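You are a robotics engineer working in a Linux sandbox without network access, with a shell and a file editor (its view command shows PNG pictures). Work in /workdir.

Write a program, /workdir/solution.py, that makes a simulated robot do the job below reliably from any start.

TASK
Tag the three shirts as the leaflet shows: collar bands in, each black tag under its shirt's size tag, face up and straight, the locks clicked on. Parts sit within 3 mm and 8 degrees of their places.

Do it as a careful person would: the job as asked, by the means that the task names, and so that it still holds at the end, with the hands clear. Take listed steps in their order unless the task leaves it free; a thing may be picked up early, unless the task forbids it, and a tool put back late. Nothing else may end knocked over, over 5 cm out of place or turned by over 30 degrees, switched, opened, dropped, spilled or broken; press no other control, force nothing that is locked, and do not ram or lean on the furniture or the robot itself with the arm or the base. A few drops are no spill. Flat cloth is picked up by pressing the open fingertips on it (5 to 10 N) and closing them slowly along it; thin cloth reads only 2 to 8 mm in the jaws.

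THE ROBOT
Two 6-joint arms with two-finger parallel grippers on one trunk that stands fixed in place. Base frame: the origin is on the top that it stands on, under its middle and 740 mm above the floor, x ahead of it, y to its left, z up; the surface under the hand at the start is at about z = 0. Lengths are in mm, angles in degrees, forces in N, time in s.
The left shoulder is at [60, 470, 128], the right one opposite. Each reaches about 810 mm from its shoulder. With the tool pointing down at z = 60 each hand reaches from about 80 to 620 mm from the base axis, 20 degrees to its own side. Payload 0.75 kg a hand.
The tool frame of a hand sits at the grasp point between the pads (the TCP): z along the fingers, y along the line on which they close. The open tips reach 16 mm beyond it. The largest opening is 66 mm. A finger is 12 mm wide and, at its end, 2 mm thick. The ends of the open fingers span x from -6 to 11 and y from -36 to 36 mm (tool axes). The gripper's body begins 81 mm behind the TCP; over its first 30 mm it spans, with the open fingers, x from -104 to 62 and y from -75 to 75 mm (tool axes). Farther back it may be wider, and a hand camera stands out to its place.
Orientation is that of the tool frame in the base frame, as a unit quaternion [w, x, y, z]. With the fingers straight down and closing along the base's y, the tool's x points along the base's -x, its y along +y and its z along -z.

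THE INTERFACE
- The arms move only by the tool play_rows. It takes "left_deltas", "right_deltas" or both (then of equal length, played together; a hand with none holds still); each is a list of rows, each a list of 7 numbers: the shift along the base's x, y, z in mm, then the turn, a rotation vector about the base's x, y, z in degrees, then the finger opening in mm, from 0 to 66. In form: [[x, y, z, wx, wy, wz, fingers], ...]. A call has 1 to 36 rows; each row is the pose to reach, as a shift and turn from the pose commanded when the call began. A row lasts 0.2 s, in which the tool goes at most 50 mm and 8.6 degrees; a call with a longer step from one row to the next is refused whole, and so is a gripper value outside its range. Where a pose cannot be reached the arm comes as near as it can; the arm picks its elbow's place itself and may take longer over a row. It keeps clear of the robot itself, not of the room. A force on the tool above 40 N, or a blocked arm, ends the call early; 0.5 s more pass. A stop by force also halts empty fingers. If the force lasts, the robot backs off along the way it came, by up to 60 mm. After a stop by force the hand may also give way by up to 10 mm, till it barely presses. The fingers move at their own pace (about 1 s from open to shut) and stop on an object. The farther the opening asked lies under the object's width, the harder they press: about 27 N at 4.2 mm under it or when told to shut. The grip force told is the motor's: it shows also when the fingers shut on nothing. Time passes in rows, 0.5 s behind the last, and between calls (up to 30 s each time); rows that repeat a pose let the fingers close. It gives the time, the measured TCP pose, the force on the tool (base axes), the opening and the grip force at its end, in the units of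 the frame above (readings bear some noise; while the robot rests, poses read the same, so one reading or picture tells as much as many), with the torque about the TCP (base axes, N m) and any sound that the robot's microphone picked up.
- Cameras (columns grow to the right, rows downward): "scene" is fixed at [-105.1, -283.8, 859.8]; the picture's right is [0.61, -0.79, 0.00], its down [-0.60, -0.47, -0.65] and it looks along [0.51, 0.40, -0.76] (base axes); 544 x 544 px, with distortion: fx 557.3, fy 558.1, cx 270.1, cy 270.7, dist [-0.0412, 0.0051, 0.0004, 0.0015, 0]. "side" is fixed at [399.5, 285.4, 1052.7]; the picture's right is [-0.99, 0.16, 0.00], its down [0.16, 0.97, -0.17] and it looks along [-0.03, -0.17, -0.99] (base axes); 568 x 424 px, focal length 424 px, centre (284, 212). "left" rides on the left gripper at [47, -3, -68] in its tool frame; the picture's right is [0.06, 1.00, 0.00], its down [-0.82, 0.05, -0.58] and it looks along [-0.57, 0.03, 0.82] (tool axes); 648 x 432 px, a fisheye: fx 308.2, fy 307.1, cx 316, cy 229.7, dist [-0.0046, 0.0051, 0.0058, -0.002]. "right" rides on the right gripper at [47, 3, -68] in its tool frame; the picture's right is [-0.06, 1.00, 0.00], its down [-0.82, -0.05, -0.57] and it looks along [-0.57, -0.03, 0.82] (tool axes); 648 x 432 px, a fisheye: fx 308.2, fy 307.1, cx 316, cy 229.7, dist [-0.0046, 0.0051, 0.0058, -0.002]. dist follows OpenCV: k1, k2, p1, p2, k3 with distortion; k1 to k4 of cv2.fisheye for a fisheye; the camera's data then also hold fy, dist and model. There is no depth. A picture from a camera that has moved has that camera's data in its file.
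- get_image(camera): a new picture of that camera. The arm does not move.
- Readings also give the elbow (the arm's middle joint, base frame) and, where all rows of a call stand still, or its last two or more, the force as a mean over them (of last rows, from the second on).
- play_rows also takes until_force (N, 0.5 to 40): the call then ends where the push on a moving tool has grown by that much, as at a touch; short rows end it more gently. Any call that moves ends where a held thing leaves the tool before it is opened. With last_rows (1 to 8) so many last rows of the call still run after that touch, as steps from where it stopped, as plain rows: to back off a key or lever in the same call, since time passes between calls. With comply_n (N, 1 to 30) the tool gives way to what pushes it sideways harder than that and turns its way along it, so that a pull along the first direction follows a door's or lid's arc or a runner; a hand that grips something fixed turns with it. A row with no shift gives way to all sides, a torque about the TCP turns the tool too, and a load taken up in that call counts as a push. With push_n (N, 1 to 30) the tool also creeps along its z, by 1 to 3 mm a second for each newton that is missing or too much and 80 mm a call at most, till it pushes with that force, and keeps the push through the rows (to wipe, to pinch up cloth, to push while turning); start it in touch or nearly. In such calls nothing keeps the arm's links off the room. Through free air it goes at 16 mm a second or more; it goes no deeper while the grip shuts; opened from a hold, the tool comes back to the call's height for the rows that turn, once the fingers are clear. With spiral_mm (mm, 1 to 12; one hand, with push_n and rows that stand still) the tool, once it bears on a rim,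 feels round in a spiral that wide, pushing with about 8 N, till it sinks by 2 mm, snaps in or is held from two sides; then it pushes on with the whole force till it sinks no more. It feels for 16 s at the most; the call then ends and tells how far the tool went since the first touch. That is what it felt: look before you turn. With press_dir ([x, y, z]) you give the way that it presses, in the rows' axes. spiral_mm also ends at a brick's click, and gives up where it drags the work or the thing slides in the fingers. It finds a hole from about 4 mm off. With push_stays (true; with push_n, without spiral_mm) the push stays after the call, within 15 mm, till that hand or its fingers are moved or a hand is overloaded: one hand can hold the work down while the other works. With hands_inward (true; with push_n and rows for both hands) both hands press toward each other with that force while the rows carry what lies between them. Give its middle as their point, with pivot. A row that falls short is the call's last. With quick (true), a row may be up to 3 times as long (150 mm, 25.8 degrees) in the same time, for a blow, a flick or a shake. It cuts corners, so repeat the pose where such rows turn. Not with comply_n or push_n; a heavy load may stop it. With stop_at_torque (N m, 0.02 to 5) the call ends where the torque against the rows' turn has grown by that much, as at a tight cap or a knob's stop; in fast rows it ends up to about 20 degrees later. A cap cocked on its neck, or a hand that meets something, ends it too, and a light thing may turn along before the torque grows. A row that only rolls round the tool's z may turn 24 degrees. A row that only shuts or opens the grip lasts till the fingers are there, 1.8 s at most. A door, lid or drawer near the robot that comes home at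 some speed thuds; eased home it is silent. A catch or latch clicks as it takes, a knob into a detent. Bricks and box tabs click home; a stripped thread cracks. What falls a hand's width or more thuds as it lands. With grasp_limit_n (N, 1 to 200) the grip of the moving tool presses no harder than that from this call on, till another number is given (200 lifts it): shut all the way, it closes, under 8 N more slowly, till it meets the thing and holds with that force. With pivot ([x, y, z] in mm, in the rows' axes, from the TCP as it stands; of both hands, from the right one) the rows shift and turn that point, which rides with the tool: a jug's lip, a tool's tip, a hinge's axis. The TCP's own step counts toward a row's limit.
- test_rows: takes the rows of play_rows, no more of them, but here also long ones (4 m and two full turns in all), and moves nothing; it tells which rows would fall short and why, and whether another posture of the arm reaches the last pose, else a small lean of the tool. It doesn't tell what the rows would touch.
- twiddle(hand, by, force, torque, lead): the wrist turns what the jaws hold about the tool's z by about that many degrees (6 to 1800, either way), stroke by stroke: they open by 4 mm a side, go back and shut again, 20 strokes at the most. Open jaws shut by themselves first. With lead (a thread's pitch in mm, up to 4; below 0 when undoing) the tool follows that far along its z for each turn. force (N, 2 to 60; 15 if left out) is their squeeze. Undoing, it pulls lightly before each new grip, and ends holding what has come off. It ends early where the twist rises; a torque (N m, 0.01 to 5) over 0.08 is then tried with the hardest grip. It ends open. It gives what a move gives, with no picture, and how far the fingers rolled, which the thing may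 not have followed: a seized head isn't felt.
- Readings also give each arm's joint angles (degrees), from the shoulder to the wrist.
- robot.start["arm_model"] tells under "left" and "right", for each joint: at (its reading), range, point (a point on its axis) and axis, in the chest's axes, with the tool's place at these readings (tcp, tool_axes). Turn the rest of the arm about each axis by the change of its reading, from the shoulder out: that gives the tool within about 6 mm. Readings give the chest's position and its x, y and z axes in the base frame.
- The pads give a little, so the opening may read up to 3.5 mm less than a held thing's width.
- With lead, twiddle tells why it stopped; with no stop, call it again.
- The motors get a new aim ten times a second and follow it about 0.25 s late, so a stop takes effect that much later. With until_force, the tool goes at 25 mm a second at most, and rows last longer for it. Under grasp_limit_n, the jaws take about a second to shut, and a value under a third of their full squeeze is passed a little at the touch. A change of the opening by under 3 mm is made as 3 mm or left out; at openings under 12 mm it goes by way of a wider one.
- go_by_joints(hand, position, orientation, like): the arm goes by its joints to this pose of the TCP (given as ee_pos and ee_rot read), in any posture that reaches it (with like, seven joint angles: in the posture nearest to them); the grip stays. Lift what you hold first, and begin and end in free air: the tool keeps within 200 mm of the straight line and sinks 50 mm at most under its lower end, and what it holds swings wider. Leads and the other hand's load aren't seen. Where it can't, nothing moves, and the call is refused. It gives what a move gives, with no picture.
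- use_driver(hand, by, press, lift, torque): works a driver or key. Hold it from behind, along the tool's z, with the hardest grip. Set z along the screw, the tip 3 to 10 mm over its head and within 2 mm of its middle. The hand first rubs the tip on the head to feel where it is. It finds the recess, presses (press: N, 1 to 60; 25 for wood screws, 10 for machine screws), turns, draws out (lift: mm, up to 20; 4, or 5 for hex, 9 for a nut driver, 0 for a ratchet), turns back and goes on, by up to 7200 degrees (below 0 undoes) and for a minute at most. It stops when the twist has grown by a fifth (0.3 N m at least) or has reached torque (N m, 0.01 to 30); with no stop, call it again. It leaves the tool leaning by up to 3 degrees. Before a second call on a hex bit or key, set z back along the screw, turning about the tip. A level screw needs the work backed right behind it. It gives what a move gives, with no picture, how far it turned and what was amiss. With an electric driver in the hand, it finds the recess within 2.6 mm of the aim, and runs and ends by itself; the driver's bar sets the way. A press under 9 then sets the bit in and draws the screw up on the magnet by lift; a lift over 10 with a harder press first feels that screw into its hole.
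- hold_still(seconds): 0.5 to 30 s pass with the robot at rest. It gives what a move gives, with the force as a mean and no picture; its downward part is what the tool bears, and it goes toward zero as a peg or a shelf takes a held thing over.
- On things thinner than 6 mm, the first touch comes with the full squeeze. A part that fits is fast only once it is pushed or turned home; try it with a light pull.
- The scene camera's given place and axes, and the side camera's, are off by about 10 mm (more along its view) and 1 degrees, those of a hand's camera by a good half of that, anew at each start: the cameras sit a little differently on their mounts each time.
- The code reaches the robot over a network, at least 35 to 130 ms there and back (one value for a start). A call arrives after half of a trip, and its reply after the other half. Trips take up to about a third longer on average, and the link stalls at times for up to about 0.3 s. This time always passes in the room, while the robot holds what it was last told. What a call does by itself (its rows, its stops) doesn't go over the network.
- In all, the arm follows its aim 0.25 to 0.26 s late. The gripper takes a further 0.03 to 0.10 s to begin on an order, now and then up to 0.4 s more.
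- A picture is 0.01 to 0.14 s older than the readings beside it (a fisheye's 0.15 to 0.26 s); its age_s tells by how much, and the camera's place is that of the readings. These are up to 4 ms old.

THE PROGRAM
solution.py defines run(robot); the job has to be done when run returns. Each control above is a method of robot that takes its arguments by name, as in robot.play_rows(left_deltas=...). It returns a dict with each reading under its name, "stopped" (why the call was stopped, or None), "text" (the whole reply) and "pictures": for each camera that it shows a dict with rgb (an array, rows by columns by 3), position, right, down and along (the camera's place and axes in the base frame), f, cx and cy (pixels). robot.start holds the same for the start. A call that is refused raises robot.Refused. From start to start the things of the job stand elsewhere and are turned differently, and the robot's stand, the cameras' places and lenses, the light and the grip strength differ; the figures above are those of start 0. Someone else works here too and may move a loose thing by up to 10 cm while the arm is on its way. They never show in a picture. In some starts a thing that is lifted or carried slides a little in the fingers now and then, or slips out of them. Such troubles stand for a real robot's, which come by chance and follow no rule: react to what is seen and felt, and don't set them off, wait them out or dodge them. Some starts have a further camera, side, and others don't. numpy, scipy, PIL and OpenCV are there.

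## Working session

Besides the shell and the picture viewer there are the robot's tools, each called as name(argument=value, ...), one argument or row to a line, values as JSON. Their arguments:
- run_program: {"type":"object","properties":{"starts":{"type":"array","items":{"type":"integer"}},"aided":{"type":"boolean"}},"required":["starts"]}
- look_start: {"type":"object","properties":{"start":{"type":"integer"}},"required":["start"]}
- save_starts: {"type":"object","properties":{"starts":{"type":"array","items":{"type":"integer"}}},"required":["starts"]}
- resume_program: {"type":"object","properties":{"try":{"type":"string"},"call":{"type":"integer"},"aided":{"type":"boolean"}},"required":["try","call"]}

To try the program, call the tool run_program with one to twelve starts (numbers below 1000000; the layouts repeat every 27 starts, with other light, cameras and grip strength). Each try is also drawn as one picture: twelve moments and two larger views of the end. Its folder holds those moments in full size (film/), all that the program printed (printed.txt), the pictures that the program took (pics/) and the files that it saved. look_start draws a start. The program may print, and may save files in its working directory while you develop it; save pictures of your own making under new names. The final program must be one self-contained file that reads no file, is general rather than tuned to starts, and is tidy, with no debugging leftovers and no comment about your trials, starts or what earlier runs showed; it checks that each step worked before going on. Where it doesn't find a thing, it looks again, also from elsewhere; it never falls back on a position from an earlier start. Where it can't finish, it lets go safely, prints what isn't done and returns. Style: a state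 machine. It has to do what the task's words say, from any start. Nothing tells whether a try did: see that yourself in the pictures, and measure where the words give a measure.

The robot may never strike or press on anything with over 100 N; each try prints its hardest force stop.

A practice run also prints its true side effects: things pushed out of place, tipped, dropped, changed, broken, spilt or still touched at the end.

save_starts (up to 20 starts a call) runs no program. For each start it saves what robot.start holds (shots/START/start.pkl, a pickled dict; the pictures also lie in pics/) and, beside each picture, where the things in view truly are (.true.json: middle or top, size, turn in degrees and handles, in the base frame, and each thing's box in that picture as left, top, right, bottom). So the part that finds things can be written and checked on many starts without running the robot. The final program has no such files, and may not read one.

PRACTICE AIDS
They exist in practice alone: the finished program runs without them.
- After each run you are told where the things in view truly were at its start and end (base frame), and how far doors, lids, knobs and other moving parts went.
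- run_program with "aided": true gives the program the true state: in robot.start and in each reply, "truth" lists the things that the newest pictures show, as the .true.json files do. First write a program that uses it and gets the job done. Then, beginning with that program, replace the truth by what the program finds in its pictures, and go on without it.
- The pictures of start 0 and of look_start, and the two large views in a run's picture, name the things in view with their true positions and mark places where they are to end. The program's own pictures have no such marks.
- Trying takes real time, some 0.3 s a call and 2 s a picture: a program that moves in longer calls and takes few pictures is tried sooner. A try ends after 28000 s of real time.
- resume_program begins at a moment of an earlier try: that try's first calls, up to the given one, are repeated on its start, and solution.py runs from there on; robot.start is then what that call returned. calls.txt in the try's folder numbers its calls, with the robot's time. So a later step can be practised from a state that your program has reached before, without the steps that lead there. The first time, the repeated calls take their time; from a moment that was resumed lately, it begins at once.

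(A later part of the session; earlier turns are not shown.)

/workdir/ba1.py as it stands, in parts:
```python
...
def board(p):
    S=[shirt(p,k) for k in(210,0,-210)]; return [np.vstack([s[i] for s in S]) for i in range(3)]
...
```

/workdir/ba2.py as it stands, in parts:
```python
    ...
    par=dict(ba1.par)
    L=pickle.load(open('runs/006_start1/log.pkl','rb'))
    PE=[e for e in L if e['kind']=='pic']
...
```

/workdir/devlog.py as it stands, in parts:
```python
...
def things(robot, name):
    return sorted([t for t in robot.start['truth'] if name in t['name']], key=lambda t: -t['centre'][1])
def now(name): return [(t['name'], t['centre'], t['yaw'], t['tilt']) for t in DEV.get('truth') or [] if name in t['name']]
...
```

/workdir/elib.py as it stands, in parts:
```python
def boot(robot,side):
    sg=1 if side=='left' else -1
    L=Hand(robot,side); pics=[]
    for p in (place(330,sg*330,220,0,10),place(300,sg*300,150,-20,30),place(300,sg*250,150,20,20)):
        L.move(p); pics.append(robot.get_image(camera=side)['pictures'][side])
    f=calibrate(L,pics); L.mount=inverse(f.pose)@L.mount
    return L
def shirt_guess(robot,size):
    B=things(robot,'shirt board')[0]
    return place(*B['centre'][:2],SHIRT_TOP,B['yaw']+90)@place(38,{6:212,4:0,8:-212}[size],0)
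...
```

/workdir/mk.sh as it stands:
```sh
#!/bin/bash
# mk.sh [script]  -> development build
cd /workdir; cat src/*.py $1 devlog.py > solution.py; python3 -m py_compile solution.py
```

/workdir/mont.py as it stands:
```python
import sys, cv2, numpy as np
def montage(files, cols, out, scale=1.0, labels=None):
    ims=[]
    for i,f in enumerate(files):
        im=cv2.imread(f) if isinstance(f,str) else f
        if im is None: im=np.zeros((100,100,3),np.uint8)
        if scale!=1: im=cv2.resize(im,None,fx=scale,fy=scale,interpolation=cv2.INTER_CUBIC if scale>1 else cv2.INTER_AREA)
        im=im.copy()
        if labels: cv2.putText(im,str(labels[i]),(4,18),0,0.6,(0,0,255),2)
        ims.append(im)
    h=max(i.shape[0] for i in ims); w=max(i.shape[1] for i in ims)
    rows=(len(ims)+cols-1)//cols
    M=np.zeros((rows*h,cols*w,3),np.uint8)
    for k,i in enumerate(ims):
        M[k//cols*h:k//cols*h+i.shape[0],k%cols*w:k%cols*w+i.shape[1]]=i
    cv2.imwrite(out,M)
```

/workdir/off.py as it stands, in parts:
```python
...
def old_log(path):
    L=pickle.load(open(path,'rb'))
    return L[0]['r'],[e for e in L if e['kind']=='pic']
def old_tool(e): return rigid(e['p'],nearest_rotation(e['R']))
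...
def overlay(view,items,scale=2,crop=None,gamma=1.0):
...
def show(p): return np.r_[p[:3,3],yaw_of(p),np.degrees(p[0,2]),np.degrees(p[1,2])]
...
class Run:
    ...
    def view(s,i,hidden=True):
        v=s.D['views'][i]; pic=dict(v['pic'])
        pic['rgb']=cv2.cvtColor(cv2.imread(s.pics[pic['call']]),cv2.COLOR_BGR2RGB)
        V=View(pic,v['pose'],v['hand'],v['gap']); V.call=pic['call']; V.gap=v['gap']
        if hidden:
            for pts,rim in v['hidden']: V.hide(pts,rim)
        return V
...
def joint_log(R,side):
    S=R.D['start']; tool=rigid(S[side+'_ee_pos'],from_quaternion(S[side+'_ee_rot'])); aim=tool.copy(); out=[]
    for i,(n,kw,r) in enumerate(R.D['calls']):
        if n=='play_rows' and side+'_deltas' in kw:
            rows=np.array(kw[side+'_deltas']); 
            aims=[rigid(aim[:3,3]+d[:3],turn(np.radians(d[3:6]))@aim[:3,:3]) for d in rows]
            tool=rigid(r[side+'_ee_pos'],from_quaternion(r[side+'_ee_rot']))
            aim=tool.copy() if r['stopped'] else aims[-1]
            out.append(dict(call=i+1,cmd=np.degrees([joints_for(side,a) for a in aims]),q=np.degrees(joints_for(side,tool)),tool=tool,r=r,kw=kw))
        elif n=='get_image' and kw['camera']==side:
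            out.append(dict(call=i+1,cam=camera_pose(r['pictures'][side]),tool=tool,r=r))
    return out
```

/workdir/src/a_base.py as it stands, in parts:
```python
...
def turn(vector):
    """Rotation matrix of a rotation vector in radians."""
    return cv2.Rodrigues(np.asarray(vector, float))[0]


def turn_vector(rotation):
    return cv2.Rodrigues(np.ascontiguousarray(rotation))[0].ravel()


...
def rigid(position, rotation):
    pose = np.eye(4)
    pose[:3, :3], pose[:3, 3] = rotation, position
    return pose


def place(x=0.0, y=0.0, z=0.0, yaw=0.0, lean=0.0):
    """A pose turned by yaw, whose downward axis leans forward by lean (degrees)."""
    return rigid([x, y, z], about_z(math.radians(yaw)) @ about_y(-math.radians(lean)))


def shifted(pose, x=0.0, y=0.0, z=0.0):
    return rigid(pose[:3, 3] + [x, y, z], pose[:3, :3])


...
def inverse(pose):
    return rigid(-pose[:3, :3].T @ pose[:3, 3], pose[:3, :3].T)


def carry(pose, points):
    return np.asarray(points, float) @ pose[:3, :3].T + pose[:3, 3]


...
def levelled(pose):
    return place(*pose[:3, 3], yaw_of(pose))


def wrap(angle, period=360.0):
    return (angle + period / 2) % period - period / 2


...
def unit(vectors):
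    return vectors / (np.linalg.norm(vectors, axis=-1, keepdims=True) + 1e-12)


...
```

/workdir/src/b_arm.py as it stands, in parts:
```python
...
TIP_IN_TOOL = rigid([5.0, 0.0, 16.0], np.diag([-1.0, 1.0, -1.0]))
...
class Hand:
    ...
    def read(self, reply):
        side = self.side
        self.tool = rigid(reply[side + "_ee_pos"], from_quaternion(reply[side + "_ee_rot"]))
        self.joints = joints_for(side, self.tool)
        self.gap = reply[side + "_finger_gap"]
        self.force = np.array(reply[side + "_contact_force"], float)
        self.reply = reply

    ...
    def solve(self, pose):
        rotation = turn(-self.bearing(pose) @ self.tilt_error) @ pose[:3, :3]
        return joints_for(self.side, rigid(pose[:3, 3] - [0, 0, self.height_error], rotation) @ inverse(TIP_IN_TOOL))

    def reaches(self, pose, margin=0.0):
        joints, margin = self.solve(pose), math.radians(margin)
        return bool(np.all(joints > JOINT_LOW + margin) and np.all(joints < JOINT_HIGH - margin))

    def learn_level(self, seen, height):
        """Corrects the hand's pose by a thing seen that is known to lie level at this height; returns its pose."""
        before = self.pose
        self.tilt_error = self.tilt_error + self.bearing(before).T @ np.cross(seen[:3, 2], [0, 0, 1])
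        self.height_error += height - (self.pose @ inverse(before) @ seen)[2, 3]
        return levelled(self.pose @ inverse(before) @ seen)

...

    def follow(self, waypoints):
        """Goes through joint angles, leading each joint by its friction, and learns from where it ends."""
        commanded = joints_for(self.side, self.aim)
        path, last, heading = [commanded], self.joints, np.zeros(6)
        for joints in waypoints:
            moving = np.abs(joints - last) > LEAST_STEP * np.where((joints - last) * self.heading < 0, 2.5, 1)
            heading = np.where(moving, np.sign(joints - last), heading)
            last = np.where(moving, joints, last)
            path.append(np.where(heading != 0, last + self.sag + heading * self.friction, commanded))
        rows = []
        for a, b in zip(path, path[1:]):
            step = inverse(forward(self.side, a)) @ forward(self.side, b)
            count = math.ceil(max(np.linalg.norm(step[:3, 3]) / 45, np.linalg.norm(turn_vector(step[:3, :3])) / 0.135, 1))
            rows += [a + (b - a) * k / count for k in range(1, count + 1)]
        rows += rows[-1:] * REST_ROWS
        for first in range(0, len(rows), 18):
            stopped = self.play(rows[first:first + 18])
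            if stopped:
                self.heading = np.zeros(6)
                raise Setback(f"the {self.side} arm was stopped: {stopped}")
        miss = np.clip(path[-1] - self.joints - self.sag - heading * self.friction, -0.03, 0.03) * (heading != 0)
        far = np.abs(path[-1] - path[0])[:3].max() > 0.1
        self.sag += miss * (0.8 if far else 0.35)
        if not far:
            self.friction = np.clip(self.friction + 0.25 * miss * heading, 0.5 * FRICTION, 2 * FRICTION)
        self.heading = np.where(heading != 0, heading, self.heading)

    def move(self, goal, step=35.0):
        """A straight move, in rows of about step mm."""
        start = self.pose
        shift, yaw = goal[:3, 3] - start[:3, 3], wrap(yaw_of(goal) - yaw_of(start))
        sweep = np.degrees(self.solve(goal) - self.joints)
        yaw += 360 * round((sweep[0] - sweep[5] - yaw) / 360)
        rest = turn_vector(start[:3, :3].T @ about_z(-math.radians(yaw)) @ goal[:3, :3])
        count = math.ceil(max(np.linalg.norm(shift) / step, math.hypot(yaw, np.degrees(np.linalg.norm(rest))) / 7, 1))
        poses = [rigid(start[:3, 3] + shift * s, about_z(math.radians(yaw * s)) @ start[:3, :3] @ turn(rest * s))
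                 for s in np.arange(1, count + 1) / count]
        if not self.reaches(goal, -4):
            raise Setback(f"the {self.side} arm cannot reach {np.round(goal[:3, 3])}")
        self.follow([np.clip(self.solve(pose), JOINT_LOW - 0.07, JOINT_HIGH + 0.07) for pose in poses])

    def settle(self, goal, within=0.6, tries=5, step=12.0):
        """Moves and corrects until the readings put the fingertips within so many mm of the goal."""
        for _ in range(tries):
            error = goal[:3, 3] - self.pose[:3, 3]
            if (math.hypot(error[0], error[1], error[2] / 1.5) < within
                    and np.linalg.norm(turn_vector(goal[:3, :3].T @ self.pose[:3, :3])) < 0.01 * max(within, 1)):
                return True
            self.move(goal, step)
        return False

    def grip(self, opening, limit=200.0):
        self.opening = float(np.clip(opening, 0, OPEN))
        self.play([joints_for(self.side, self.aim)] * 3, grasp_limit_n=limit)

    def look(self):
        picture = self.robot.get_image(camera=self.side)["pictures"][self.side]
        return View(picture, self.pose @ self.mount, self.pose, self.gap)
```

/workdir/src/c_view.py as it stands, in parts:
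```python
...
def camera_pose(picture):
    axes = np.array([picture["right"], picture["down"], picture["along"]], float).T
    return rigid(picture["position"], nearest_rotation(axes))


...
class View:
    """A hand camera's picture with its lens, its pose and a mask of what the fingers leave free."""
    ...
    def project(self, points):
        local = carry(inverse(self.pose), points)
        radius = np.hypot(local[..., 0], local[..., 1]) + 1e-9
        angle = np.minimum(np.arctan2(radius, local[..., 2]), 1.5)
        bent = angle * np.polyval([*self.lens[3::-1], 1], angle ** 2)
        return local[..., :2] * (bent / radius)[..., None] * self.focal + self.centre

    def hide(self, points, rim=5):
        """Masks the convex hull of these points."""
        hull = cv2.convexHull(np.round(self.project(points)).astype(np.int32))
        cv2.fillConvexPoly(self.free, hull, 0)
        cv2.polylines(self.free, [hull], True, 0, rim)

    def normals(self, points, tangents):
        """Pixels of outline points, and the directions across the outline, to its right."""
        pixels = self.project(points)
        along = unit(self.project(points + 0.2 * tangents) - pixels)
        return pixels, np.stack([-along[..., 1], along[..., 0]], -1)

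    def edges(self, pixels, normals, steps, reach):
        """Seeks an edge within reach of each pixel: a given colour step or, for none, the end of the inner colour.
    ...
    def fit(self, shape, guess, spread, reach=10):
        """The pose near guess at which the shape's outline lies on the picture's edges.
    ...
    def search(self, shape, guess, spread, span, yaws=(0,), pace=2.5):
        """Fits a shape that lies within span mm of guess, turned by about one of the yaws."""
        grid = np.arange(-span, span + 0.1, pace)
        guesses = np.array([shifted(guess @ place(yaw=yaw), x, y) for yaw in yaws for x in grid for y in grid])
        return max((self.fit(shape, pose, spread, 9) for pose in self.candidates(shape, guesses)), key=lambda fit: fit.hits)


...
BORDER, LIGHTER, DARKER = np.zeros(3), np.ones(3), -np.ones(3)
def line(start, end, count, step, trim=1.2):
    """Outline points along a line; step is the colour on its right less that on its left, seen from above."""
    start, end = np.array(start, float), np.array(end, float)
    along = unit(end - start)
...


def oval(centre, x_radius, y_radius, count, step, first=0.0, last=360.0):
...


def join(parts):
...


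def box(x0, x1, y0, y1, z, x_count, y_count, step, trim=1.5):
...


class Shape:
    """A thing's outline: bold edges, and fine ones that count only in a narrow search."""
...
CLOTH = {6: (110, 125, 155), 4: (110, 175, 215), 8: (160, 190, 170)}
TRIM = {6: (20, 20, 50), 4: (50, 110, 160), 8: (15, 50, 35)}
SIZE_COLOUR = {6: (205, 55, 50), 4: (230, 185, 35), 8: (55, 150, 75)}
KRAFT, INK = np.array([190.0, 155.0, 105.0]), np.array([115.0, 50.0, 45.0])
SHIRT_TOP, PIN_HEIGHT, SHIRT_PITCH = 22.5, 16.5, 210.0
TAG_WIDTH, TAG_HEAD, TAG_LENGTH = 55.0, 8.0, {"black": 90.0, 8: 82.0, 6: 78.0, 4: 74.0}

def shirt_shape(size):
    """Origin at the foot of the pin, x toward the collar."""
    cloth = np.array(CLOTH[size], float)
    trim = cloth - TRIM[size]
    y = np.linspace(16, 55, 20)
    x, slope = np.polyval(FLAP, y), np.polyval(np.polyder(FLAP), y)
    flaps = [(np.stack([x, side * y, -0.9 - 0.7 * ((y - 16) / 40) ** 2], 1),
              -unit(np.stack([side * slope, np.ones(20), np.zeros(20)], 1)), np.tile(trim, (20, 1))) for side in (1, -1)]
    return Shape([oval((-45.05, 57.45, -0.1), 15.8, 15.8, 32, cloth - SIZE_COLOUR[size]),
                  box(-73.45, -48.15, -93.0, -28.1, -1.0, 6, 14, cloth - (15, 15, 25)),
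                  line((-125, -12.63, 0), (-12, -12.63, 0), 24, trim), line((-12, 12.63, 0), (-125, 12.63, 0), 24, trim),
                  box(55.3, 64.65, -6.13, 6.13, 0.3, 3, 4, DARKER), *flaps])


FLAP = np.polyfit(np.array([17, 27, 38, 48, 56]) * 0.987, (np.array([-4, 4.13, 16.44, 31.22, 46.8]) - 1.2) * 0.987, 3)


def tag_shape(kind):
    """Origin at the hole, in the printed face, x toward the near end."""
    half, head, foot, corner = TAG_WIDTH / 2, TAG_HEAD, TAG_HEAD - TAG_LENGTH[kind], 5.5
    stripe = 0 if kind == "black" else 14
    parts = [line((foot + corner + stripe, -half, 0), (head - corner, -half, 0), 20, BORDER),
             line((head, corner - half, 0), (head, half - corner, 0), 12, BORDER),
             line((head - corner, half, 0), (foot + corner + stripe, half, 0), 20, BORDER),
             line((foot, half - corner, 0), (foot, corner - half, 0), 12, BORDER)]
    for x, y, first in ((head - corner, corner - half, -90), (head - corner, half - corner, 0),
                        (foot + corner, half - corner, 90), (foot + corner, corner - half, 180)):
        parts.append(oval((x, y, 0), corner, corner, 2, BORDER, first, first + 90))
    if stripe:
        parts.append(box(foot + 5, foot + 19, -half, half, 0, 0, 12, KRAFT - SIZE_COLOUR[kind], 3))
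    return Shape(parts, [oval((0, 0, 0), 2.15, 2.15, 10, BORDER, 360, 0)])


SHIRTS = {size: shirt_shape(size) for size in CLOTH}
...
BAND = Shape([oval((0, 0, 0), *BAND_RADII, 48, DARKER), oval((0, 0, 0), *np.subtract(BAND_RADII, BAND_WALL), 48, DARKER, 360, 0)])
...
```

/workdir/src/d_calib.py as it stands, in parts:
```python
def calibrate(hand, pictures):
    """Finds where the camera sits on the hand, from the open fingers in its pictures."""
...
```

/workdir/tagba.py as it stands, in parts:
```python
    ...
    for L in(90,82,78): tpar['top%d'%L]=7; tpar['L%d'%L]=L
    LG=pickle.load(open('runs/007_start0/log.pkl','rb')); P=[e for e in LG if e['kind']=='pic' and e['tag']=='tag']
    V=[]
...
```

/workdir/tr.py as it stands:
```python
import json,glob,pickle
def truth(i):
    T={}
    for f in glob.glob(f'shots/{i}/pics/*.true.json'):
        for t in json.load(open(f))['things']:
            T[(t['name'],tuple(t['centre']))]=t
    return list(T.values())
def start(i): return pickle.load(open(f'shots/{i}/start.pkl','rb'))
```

View /workdir/v/a.png

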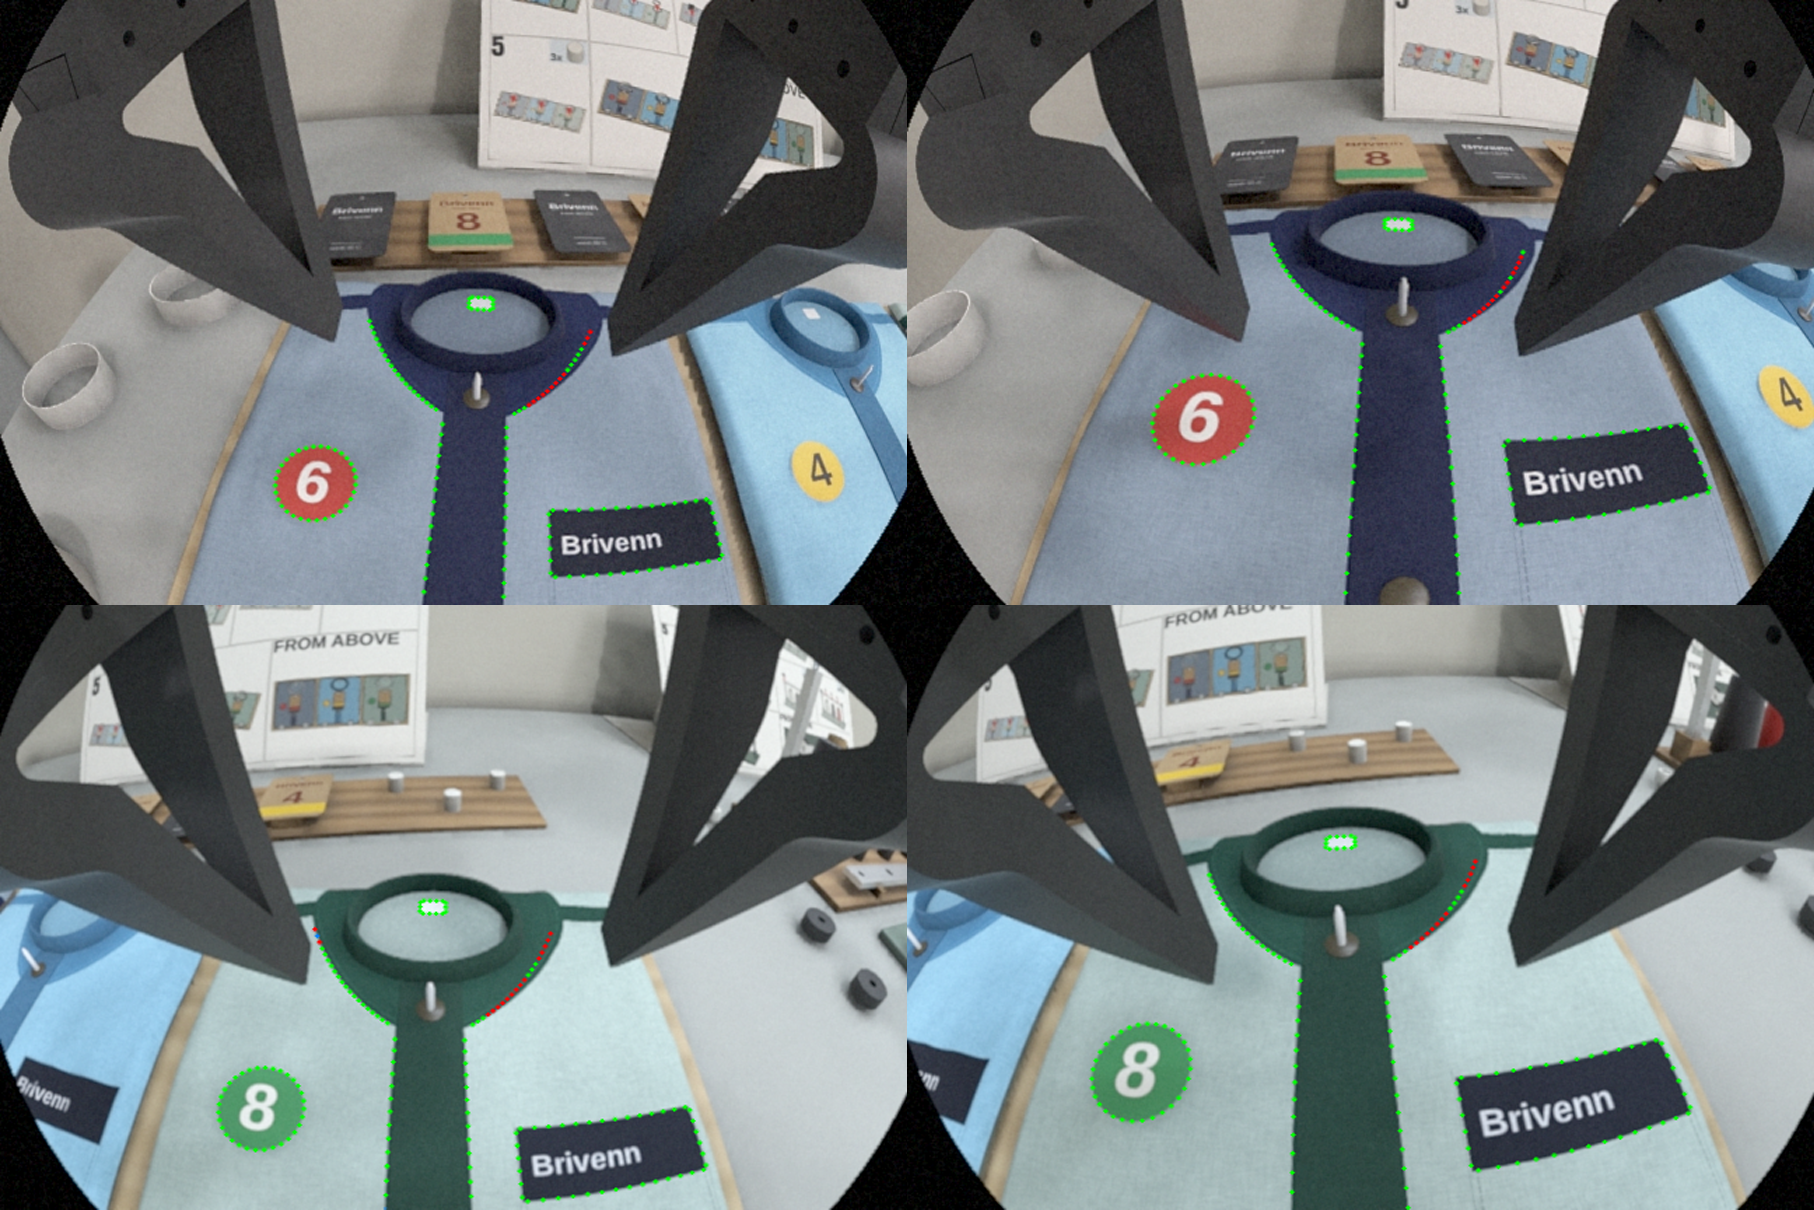

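```bash
cd /workdir && cat > ba4.py <<'E'
from off import *
from scipy.optimize import least_squares
from scipy.sparse import lil_matrix
items=[]
R=Run('009*')
for k,f in enumerate(R.fits):
    if f['shape'] and f['shape'].startswith('SHIRTS') and (f['fn']=='search' or k%3==0):
        items.append([R.view(f['view']),int(f['shape'][7]),f['pose']])
for path in ('runs/007_start0/log.pkl','runs/006_start1/log.pkl'):
    S,P=old_log(path)
    B=[t for t in S['truth'] if t['name']=='shirt board'][0]; board=place(*B['centre'][:2],SHIRT_TOP,B['yaw']+90)
    for side in ('left','right'):
        L=[e for e in P if e.get('cam',e['arm'])==side]
        if not L: continue
        class H: pass
        h=H(); h.mount=inverse(old_tool(L[0])@TIP_IN_TOOL)@camera_pose(L[0]['r']['pictures'][side])
        f=calibrate(h,[e['r']['pictures'][side] for e in L if e.get('gap',66)>65][:6]); mount=inverse(f.pose)@h.mount
        lastp=None
        for e in L:
            hp=old_tool(e)@TIP_IN_TOOL
            if lastp is not None and np.linalg.norm(hp[:3,3]-lastp)<12: continue
            lastp=hp[:3,3]
            v=View(e['r']['pictures'][side],hp@mount,hp,e.get('gap',66))
            for size,y in ((6,212),(4,0),(8,-212)):
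                g=board@place(38,y,0)
                if np.linalg.norm(v.pose[:3,3]-g[:3,3])>215: continue
                f=v.search(SHIRTS[size],g,(3,3,3,8,8,8),15,(-4,0,4))
                if f.hits>75 and f.share>0.75: items.append([v,size,f.pose])
print(len(items),[i[1] for i in items])
P0=dict(sx=-45.05,sy=57.45,sz=-0.1,sr=15.8,lx0=-73.45,lx1=-48.15,ly0=-93.0,ly1=-28.1,lz=-1.0,ph=12.63,nx0=55.3,nx1=64.65,nh=6.13,nz=0.3,
 fl0=0,fl1=0,fl2=0,flz=-0.9,fr0=-1.0,fr1=0,fr2=0,frz=-0.9,cx=45,ca=27,cb=34.5,cz=12,cf=0.,pr=1.6,br=5.7,bz=0.8,b2x=-92,ox=45,oa=30,ob=37.5,tip=16.5)
names=list(P0); fixed={'ly0':100,'sy':100}
def model(p,size,cam):
    cloth=np.array(CLOTH[size],float); trim=cloth-TRIM[size]
    y=np.linspace(16,55,20); u=(y-35)/20
    parts={}
    for side,k in ((1,'fl'),(-1,'fr')):
        x=np.polyval(FLAP,y)+p[k+'0']+p[k+'1']*u+p[k+'2']*u*u; slope=np.polyval(np.polyder(FLAP),y)
        parts[k]=(np.stack([x,side*y,p[k+'z']-0.7*((y-16)/40)**2],1),-unit(np.stack([side*slope,np.ones(20),np.zeros(20)],1)),np.tile(trim,(20,1)))
    parts['st']=oval((p['sx'],p['sy'],p['sz']),p['sr'],p['sr'],32,cloth-SIZE_COLOUR[size])
    parts['la']=box(p['lx0'],p['lx1'],p['ly0'],p['ly1'],p['lz'],6,14,cloth-(15,15,25))
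    parts['p1']=line((-125,-p['ph'],0),(-12,-p['ph'],0),24,trim); parts['p2']=line((-12,p['ph'],0),(-125,p['ph'],0),24,trim)
    parts['ne']=box(p['nx0'],p['nx1'],-p['nh'],p['nh'],p['nz'],3,4,DARKER)
    fa=math.degrees(math.atan2(cam[1],cam[0]-45))
    parts['ct']=oval((p['cx'],0,p['cz']),p['ca'],p['cb'],16,-trim,fa-60,fa+60)
    parts['cf']=oval((p['cx'],0,p['cf']),p['ca'],p['cb'],16,-trim,fa+125,fa+235)
    fa=math.atan2(cam[1],cam[0]); s=np.array([-math.sin(fa),math.cos(fa),0])*p['pr']
    parts['n1']=line(s+[0,0,6],s+[0,0,12.5],5,DARKER,0); parts['n2']=line(-s+[0,0,12.5],-s+[0,0,6],5,DARKER,0)
    parts['bu']=oval((0,0,p['bz']),p['br'],p['br'],12,np.array(TRIM[size])-np.array([130,125,115.]),math.degrees(fa)-120,math.degrees(fa)+120)
    lab=np.concatenate([[k]*len(v[0]) for k,v in parts.items()])
    return join(parts.values()),lab
x=np.r_[list(P0.values()),np.zeros(6*len(items))]; x0=x.copy(); n=len(names)
cams=[(inverse(i[2])@i[0].pose)[:3,3] for i in items]
def pose(x,i): d=x[n+6*i:n+6*i+6]; return items[i][2]@rigid(d[3:],turn(d[:3]/100))
for reach in (5,4,3,2.5):
    obs=[]
    for i,(v,size,_) in enumerate(items):
        (pts,tan,st),lab=model(dict(zip(names,x)),size,cams[i]); T=pose(x,i)
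        px,nr=v.normals(carry(T,pts),tan@T[:3,:3].T); off,con,ins=v.edges(px,nr,st,reach)
        obs.append((px+off[:,None]*nr,nr,con>8))
    def res(x):
        p=dict(zip(names,x)); out=[]
        for i,(v,size,_) in enumerate(items):
            (pts,_,_),_=model(p,size,cams[i]); s,nr,ok=obs[i]
            out.append((((s-v.project(carry(pose(x,i),pts)))*nr).sum(1))[ok])
        out.append((x[:n]-x0[:n])*np.array([fixed.get(k,0.05) for k in names]))
        return np.concatenate(out)
    m=len(res(x)); J=lil_matrix((m,len(x))); J[:,:n]=1; a=0
    for i,o in enumerate(obs): b=a+o[2].sum(); J[a:b,n+6*i:n+6*i+6]=1; a=b
    for it in range(3):
        r0=res(x); A=np.zeros((m,len(x)))
        for k in range(n): d=x.copy(); d[k]+=1e-3; A[:,k]=(res(d)-r0)/1e-3
        Jd=J.toarray()>0
        for k in range(6):
            d=x.copy(); d[n+k::6]+=1e-3; c=(res(d)-r0)/1e-3
            for i in range(len(items)): A[:,n+6*i+k]=c*Jd[:,n+6*i+k]
        w=1/(1+(r0/0.5)**2); w[-n:]=1
        x=x-np.linalg.solve(A.T@(A*w[:,None])+1e-6*np.eye(len(x)),A.T@(w*r0))
r=res(x)[:-n]; labs=np.concatenate([lab[o[2]] for o in obs])
print({k:round(float(v),2) for k,v in zip(names,x)})
print({k:(int((labs==k).sum()),round(float(np.median(np.abs(r[labs==k]))),2)) for k in dict.fromkeys(lab)})
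p=dict(zip(names,x)); ims=[]
for i in range(0,len(items),max(1,len(items)//8)):
    v=items[i][0]; T=pose(x,i); (pts,_,_),_=model(p,items[i][1],cams[i])
    ims.append(overlay(v,[(pts,T),([(0,0,16.5)],T)],3,(carry(T,(25,0,5)),(600,440)),0.7))
montage(ims[:9],3,'v/a.png')
y=np.linspace(16,55,20); u=(y-35)/20
for k in ('fl','fr'): print(k,[round(float(np.polyval(FLAP,yy)+p[k+'0']+p[k+'1']*(yy-35)/20+p[k+'2']*((yy-35)/20)**2),2) for yy in (16,29,42,55)])
E
python3 ba4.py
```

```text
42 [6, 6, 6, 4, 4, 4, 8, 8, 8, 4, 4, 4, 4, 6, 6, 6, 4, 6, 6, 6, 6, 6, 6, 6, 6, 6, 6, 6, 4, 4, 4, 4, 4, 4, 4, 8, 8, 8, 8, 8, 8, 8]
{'sx': -44.96, 'sy': 57.45, 'sz': 0.21, 'sr': 15.77, 'lx0': -73.22, 'lx1': -47.97, 'ly0': -93.0, 'ly1': -28.23, 'lz': -0.91, 'ph': 12.66, 'nx0': 55.76, 'nx1': 65.19, 'nh': 6.15, 'nz': 0.51, 'fl0': 0.07, 'fl1': -0.11, 'fl2': 0.04, 'flz': -0.17, 'fr0': -3.04, 'fr1': -4.9, 'fr2': -2.13, 'frz': -0.34, 'cx': 45.7, 'ca': 27.34, 'cb': 34.57, 'cz': 8.52, 'cf': -0.26, 'pr': 1.4, 'br': 5.26, 'bz': 1.71, 'b2x': -92.0, 'ox': 45.0, 'oa': 30.0, 'ob': 37.5, 'tip': 16.5}
{np.str_('fl'): (833, 0.11), np.str_('fr'): (704, 0.15), np.str_('st'): (1179, 0.09), np.str_('la'): (1222, 0.2), np.str_('p1'): (651, 0.13), np.str_('p2'): (663, 0.11), np.str_('ne'): (550, 0.16), np.str_('ct'): (630, 0.4), np.str_('cf'): (656, 0.13), np.str_('n1'): (198, 0.29), np.str_('n2'): (194, 0.59), np.str_('bu'): (491, 0.36)}
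fl [-5.5, 5.35, 21.17, 44.4]
fr [-6.02, 3.48, 16.12, 34.33]
```

View /workdir/v/a.png

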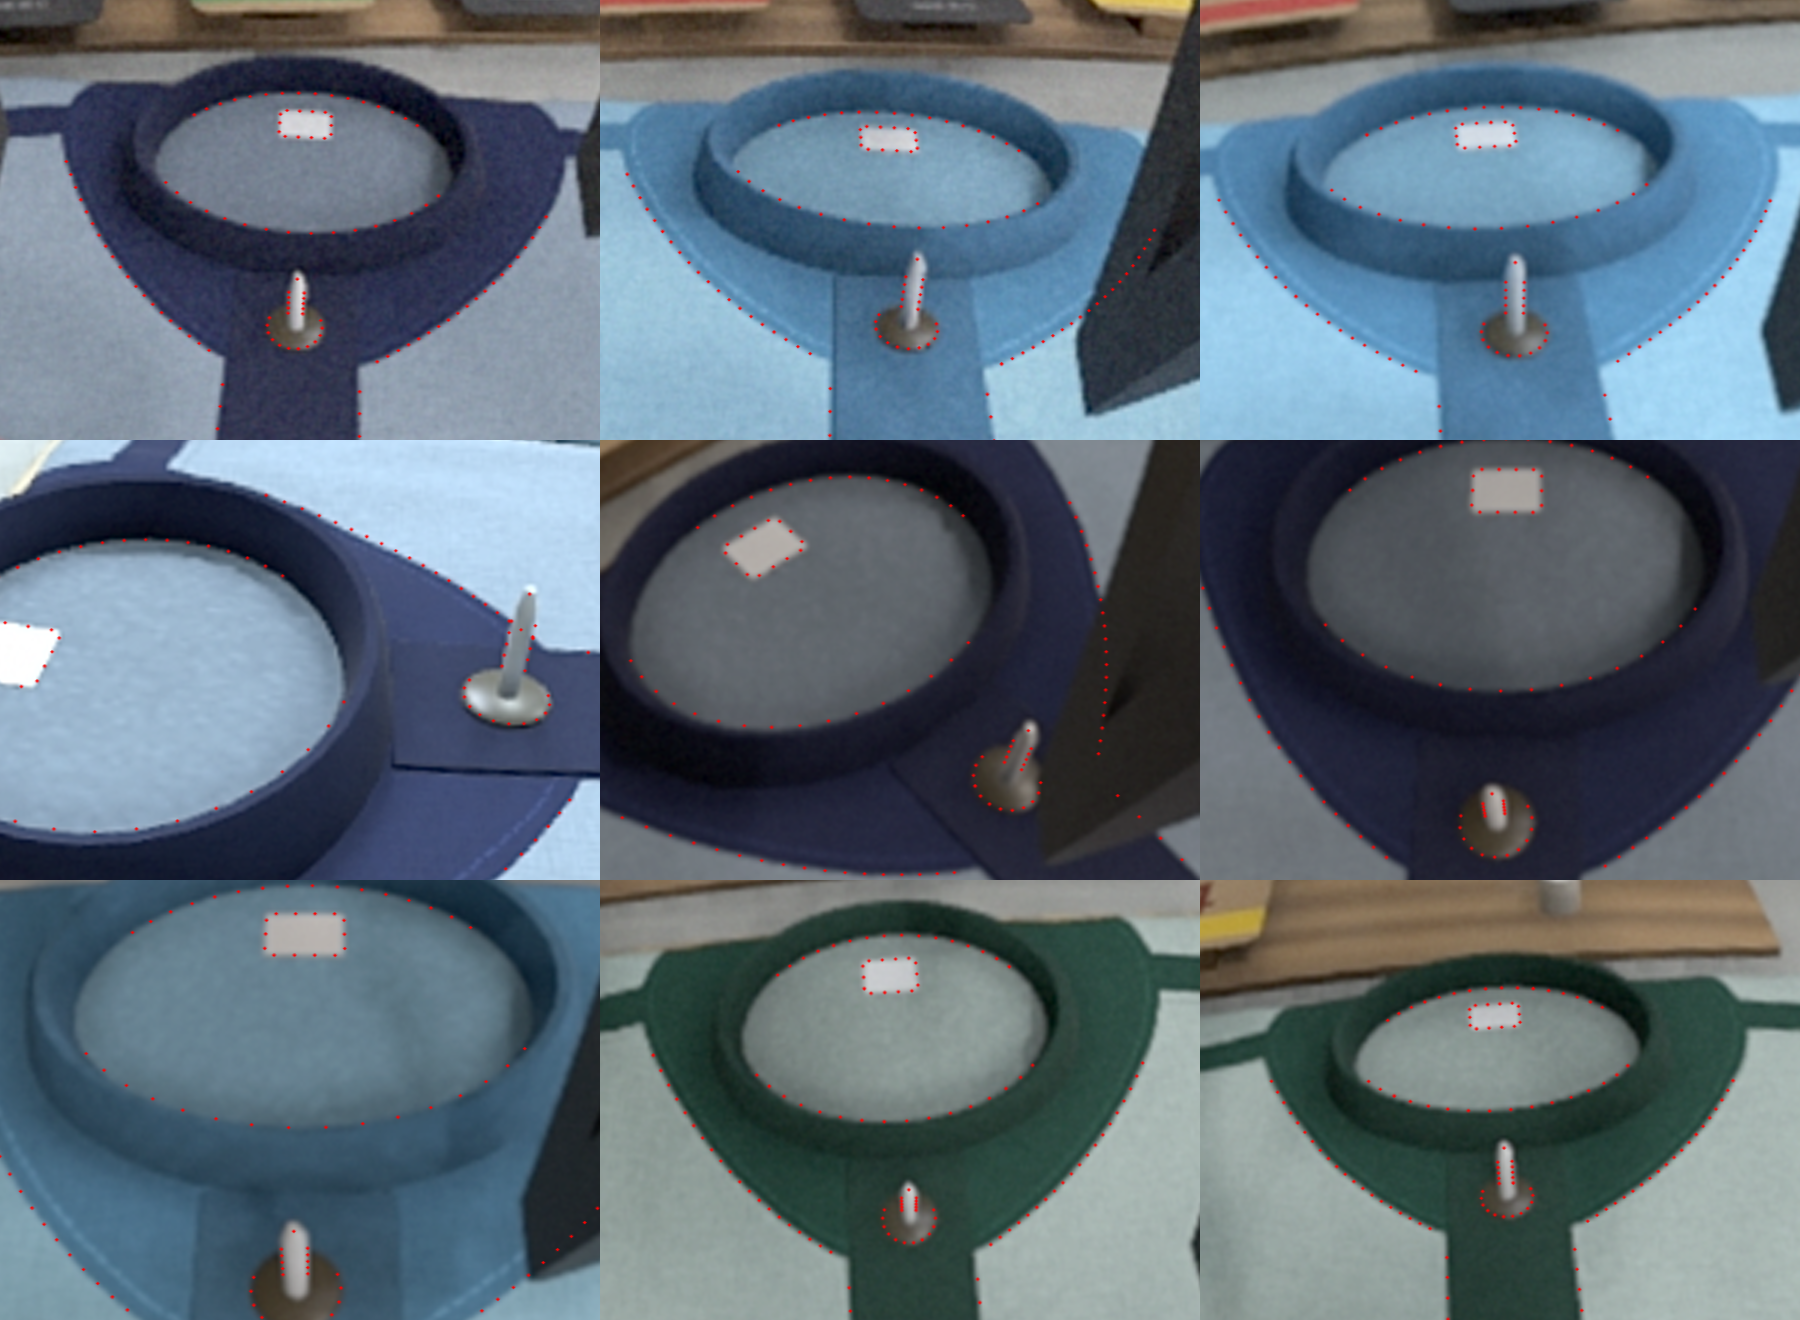

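```bash
cd /workdir && python3 - <<'E'
s=open('src/c_view.py').read()
old=s[s.index("def shirt_shape(size):"):s.index("def tag_shape(kind):")]
new='''def shirt_shape(size):
    """Origin at the foot of the pin, x toward the collar."""
    cloth = np.array(CLOTH[size], float)
    trim, across, flaps = cloth - TRIM[size], np.linspace(16, 55, 20), []
    for side, knots in ((1, (-5.5, 5.35, 21.17, 44.4)), (-1, (-6.02, 3.48, 16.12, 34.33))):
        curve = np.polyfit((16, 29, 42, 55), knots, 3)
        points = np.stack([np.polyval(curve, across), side * across, -0.25 - 0.7 * ((across - 16) / 40) ** 2], 1)
        flaps.append((points, -side * unit(np.gradient(points, axis=0)), np.tile(trim, (20, 1))))
    return Shape([oval((-44.96, 57.45, 0.2), 15.77, 15.77, 32, cloth - SIZE_COLOUR[size]),
                  box(-73.22, -47.97, -93.0, -28.23, -0.9, 6, 14, cloth - (15, 15, 25)),
                  line((-125, -12.66, 0), (-12, -12.66, 0), 24, trim), line((-12, 12.66, 0), (-125, 12.66, 0), 24, trim),
                  box(55.76, 65.19, -6.15, 6.15, 0.5, 3, 4, DARKER), *flaps])


'''
s=s.replace(old,new)
s=s.replace("SHIRT_TOP, PIN_HEIGHT, SHIRT_PITCH = 22.5, 16.5, 210.0","SHIRT_TOP, PIN_HEIGHT, SHIRT_PITCH, COLLAR_AHEAD = 22.5, 16.5, 212.0, 45.7")
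open('src/c_view.py','w').write(s)
s=open('src/b_arm.py').read()
s=s.replace("def follow(self, waypoints):","def follow(self, waypoints, pace=45.0):")
s=s.replace("np.linalg.norm(step[:3, 3]) / 45,","np.linalg.norm(step[:3, 3]) / pace,")
s=s.replace("for pose in poses])\n","for pose in poses],\n                    min(45, 1.3 * step))\n")
s=s.replace("def settle(self, goal, within=0.6, tries=5, step=12.0):","def settle(self, goal, within=0.6, tries=5, step=3.0):")
open('src/b_arm.py','w').write(s)
E
cat > t.py <<'E'
from off import *
rows=[]
for i in range(27):
    T=tr.truth(i); b=sorted([t for t in T if t['name']=='collar band'],key=lambda t:t['centre'][0])
    B=[t for t in T if t['name']=='shirt board'][0]; K=[t for t in T if t['name']=='tag rack'][0]
    print(i,'board',B['centre'][:2],B['yaw']+90,'rack',K['centre'][:2],K['yaw']+90,[(int(t['centre'][0]),int(t['centre'][1]),int(wrap(t['yaw']+90,180))) for t in b])
E
python3 t.py
```

```text
0 board [294.0, 43.0] -2.0 rack [502.0, 64.0] -1.0 [(208, 466, 8), (288, 494, 9), (481, 470, -4)]
1 board [310.0, 56.0] 0.0 rack [502.0, 70.0] 0.0 [(231, 477, -20), (331, 462, 2), (415, 487, 5)]
2 board [260.0, 54.0] -5.0 rack [484.0, 62.0] 1.0 [(199, 450, -24), (318, 504, 12), (408, 442, 5)]
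3 board [260.0, 43.0] 4.0 rack [504.0, 12.0] -4.0 [(198, 498, -17), (286, 439, 3), (407, 500, 2)]
4 board [291.0, 43.0] -3.0 rack [501.0, 56.0] 0.0 [(197, 456, -27), (292, 471, -15), (397, 432, -23)]
5 board [280.0, 66.0] -6.0 rack [517.0, 81.0] -1.0 [(194, 463, -18), (306, 505, 1), (450, 482, 16)]
6 board [287.0, 75.0] 3.0 rack [502.0, 70.0] 0.0 [(214, 479, 17), (317, 478, -25), (417, 487, -13)]
7 board [267.0, 82.0] -5.0 rack [493.0, 84.0] 1.0 [(230, 497, -16), (311, 468, -4), (417, 478, 27)]
8 board [290.0, 27.0] -3.0 rack [512.0, 116.0] -2.0 [(193, 462, -15), (315, 428, -24), (401, 480, 6)]
9 board [265.0, 51.0] 2.0 rack [492.0, 94.0] 0.0 [(196, 497, 0), (293, 480, -9), (374, 439, -3)]
10 board [259.0, 51.0] 4.0 rack [482.0, 74.0] 1.0 [(206, 444, -15), (325, 471, -8), (466, 467, 9)]
11 board [290.0, 74.0] -1.0 rack [497.0, 7.0] 2.0 [(197, 474, -19), (327, 496, -4), (450, 467, 7)]
12 board [307.0, 53.0] 1.0 rack [511.0, 189.0] 1.0 [(196, 461, 23), (317, 500, -16), (399, 477, 1)]Traceback (most recent call last):
  File "/workdir/t.py", line 5, in <module>
    B=[t for t in T if t['name']=='shirt board'][0]; K=[t for t in T if t['name']=='tag rack'][0]
                                                       ~~~~~~~~~~~~~~~~~~~~~~~~~~~~~~~~~~~~~~~^^^
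IndexError: list index out of range
```

```bash
cd /workdir && cat > t.py <<'E'
from off import *
rows=[]
for i in range(13,27):
    T=tr.truth(i); b=sorted([t for t in T if t['name']=='collar band'],key=lambda t:t['centre'][0])
    B=[t for t in T if t['name']=='shirt board'][0]; K=[t for t in T if t['name']=='tag rack']
    S=tr.start(i)
    print(i,'board',B['centre'][:2],B['yaw']+90,'rack',K and (K[0]['centre'][:2],K[0]['yaw']+90),[(int(t['centre'][0]),int(t['centre'][1]),int(wrap(t['yaw']+90,180))) for t in b],np.round(S['left_ee_pos']),np.round(S['right_ee_pos']))
E
python3 t.py
cat >> elib.py <<'E'
def band_hull(): return np.vstack([oval((0,0,z),27,34.5,16,LIGHTER)[0] for z in (0,-20)])
E
cat > e7.py <<'E'


def run(robot):
    L=boot(robot,'left'); g=shirt_guess(robot,6)
    L.move(g@place(-30,0,80,0,10)); s=L.look().search(SHIRTS[6],g,(3,3,3,8,8,8),15,(-4,0,4)); g=L.learn_level(s.pose,SHIRT_TOP)
    bands=sorted(things(robot,'collar band'),key=lambda t:t['centre'][0])
    for x,y in ((137,470),(190,470),(190,430),(190,520)):
        out=[]
        for yaw,lean in ((0,0),(0,-15),(0,-30),(90,0),(-90,0),(60,0),(-60,0)):
            T=place(x,y,14,yaw,lean)@inverse(TIP_IN_TOOL)
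            r=robot.test_rows(left_deltas=[[*(T[:3,3]-L.aim[:3,3]+[0,0,60]).tolist(),*np.degrees(turn_vector(T[:3,:3]@L.aim[:3,:3].T)).tolist(),66],[*(T[:3,3]-L.aim[:3,3]).tolist(),*np.degrees(turn_vector(T[:3,:3]@L.aim[:3,:3].T)).tolist(),66]])
            out.append((yaw,lean,L.reaches(place(x,y,14,yaw,lean)),r['text'][:110]))
        if x==137: print(*out,sep='\n')
        else: print(x,y,[(o[2],o[3][:25]) for o in out])
    for t,size,mode in ((bands[1],6,'across'),(bands[2],4,'wall')):
        b=place(*t['centre'][:2],20,wrap(t['yaw']+90,180))
        grasp=place(0,0,-6,-90) if mode=='across' else place(0,33,-6,0,10)
        L.grip(66)
        L.move(shifted(b@grasp,z=100))
        for z in (60,14):
            L.settle(shifted(b@grasp,z=z),1.5,2,25)
            f=L.look().search(BAND,b,(1,1,8,8,8,2),8 if z>20 else 2,(-5,0,5)); print('band',show(f.pose),f.hits,round(f.share,2),round(f.doubt,2),round(f.tilt_doubt,2)); b=levelled(f.pose)
        if mode=='wall': L.grip(14)
        L.settle(b@grasp,1,3); L.grip(0,5); held=inverse(L.pose)@b; print('gap',L.gap)
        L.move(shifted(L.pose,z=70),15)
        f=L.look().fit(BAND,L.pose@held,(2,2,5,3,3,3)); held=inverse(L.pose)@f.pose; print('held',show(held),f.hits,round(f.share,2),L.gap)
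        g=shirt_guess(robot,size)
        for z,span in ((60,14),(36,3)):
            L.settle(g@place(COLLAR_AHEAD,0,z)@inverse(held),1,2,25)
            v=L.look(); f=v.fit(BAND,L.pose@held,(2,2,5,3,3,3)); held=inverse(L.pose)@f.pose; print('held',show(held),f.hits,round(f.share,2))
            v.hide(carry(f.pose,band_hull())); s=v.search(SHIRTS[size],g,(3,3,3,8,8,8),span,(-3,0,3)); g=L.learn_level(s.pose,SHIRT_TOP); print('shirt',s.hits,round(s.share,2),round(s.doubt,2))
        L.settle(g@place(COLLAR_AHEAD,0,33)@inverse(held),0.6,3); print((inverse(g)@L.pose@held)[:3,3])
        L.move(g@place(COLLAR_AHEAD,0,21)@inverse(held),3); print((inverse(g)@L.pose@held)[:3,3])
        f=L.look().fit(BAND,L.pose@held,(5,5,5,3,3,3)); print('in',show(inverse(g)@f.pose),f.hits)
        L.grip(L.gap+8); L.move(shifted(L.pose,z=30),8); 
        v=L.look(); f=v.fit(BAND,g@place(COLLAR_AHEAD,0,20),(5,5,5,3,3,3)); print('after',show(inverse(g)@f.pose),f.hits,now('band'))
        L.move(shifted(L.pose,z=50))
E
cat elib.py e7.py > e.py; ./mk.sh e.py
```

```text
13 board [281.0, 172.0] -5.0 rack [] [(137, 586, -5), (225, 584, -12), (428, 578, 35)] [332. 338. 286.] [ 390. -623.  203.]
14 board [278.0, 60.0] 3.0 rack ([501.0, 118.0], -3.0) [(231, 449, -8), (315, 495, -4), (396, 496, 4)] [369. 199. 215.] [344. -88. 244.]
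15 board [272.0, 72.0] 3.0 rack ([500.0, 39.0], 1.0) [(218, 500, 17), (317, 497, -10), (446, 481, 20)] [310. 173. 280.] [ 318. -157.  242.]
16 board [285.0, 71.0] 4.0 rack ([498.0, 83.0], 0.0) [(223, 466, 1), (309, 490, -17), (515, 473, 13)] [362. 209. 216.] [ 335. -115.  214.]
17 board [284.0, 37.0] -5.0 rack ([505.0, 82.0], -1.0) [(228, 486, 9), (329, 504, 3), (438, 476, 11)] [326. 140. 216.] [ 323. -145.  215.]
18 board [264.0, 75.0] -3.0 rack ([502.0, 67.0], -1.0) [(203, 482, -16), (329, 504, -3), (499, 450, 16)] [364. 205. 215.] [342. -92. 246.]
19 board [276.0, 39.0] 5.0 rack ([498.0, 105.0], -1.0) [(234, 459, -12), (329, 471, 0), (447, 497, -21)] [375. 188. 216.] [347. -71. 214.]
20 board [258.0, 50.0] 1.0 rack ([504.0, 192.0], 1.0) [(217, 488, 31), (326, 486, -14), (404, 476, 0)] [392. 312. 258.] [282. -64. 214.]
21 board [267.0, 41.0] 7.0 rack ([502.0, 70.0], 0.0) [(229, 470, 13), (309, 450, 4), (479, 474, 2)] [322. 148. 256.] [341. -93. 214.]
22 board [277.0, 75.0] -1.0 rack ([499.0, 43.0], 3.0) [(219, 474, 6), (329, 479, 0), (509, 430, -29)] [325. 142. 270.] [ 327. -137.  238.]
23 board [273.0, 62.0] -2.0 rack ([494.0, 168.0], 1.0) [(201, 454, -2), (293, 482, 4), (396, 476, -7)] [277. 221. 299.] [352. -37. 214.]
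24 board [295.0, 24.0] -2.0 rack ([499.0, 61.0], -2.0) [(212, 451, 29), (311, 503, -1), (406, 461, -6)] [328. 133. 215.] [ 322. -148.  246.]
25 board [285.0, 82.0] 0.0 rack ([487.0, 57.0], -1.0) [(227, 462, -3), (313, 504, 2), (394, 468, -18)] [349. 230. 237.] [345. -80. 215.]
26 board [288.0, 69.0] 4.0 rack ([502.0, 70.0], 0.0) [(216, 470, -16), (310, 494, -24), (504, 453, -34)] [311. 169. 245.] [343. -88. 238.]
```

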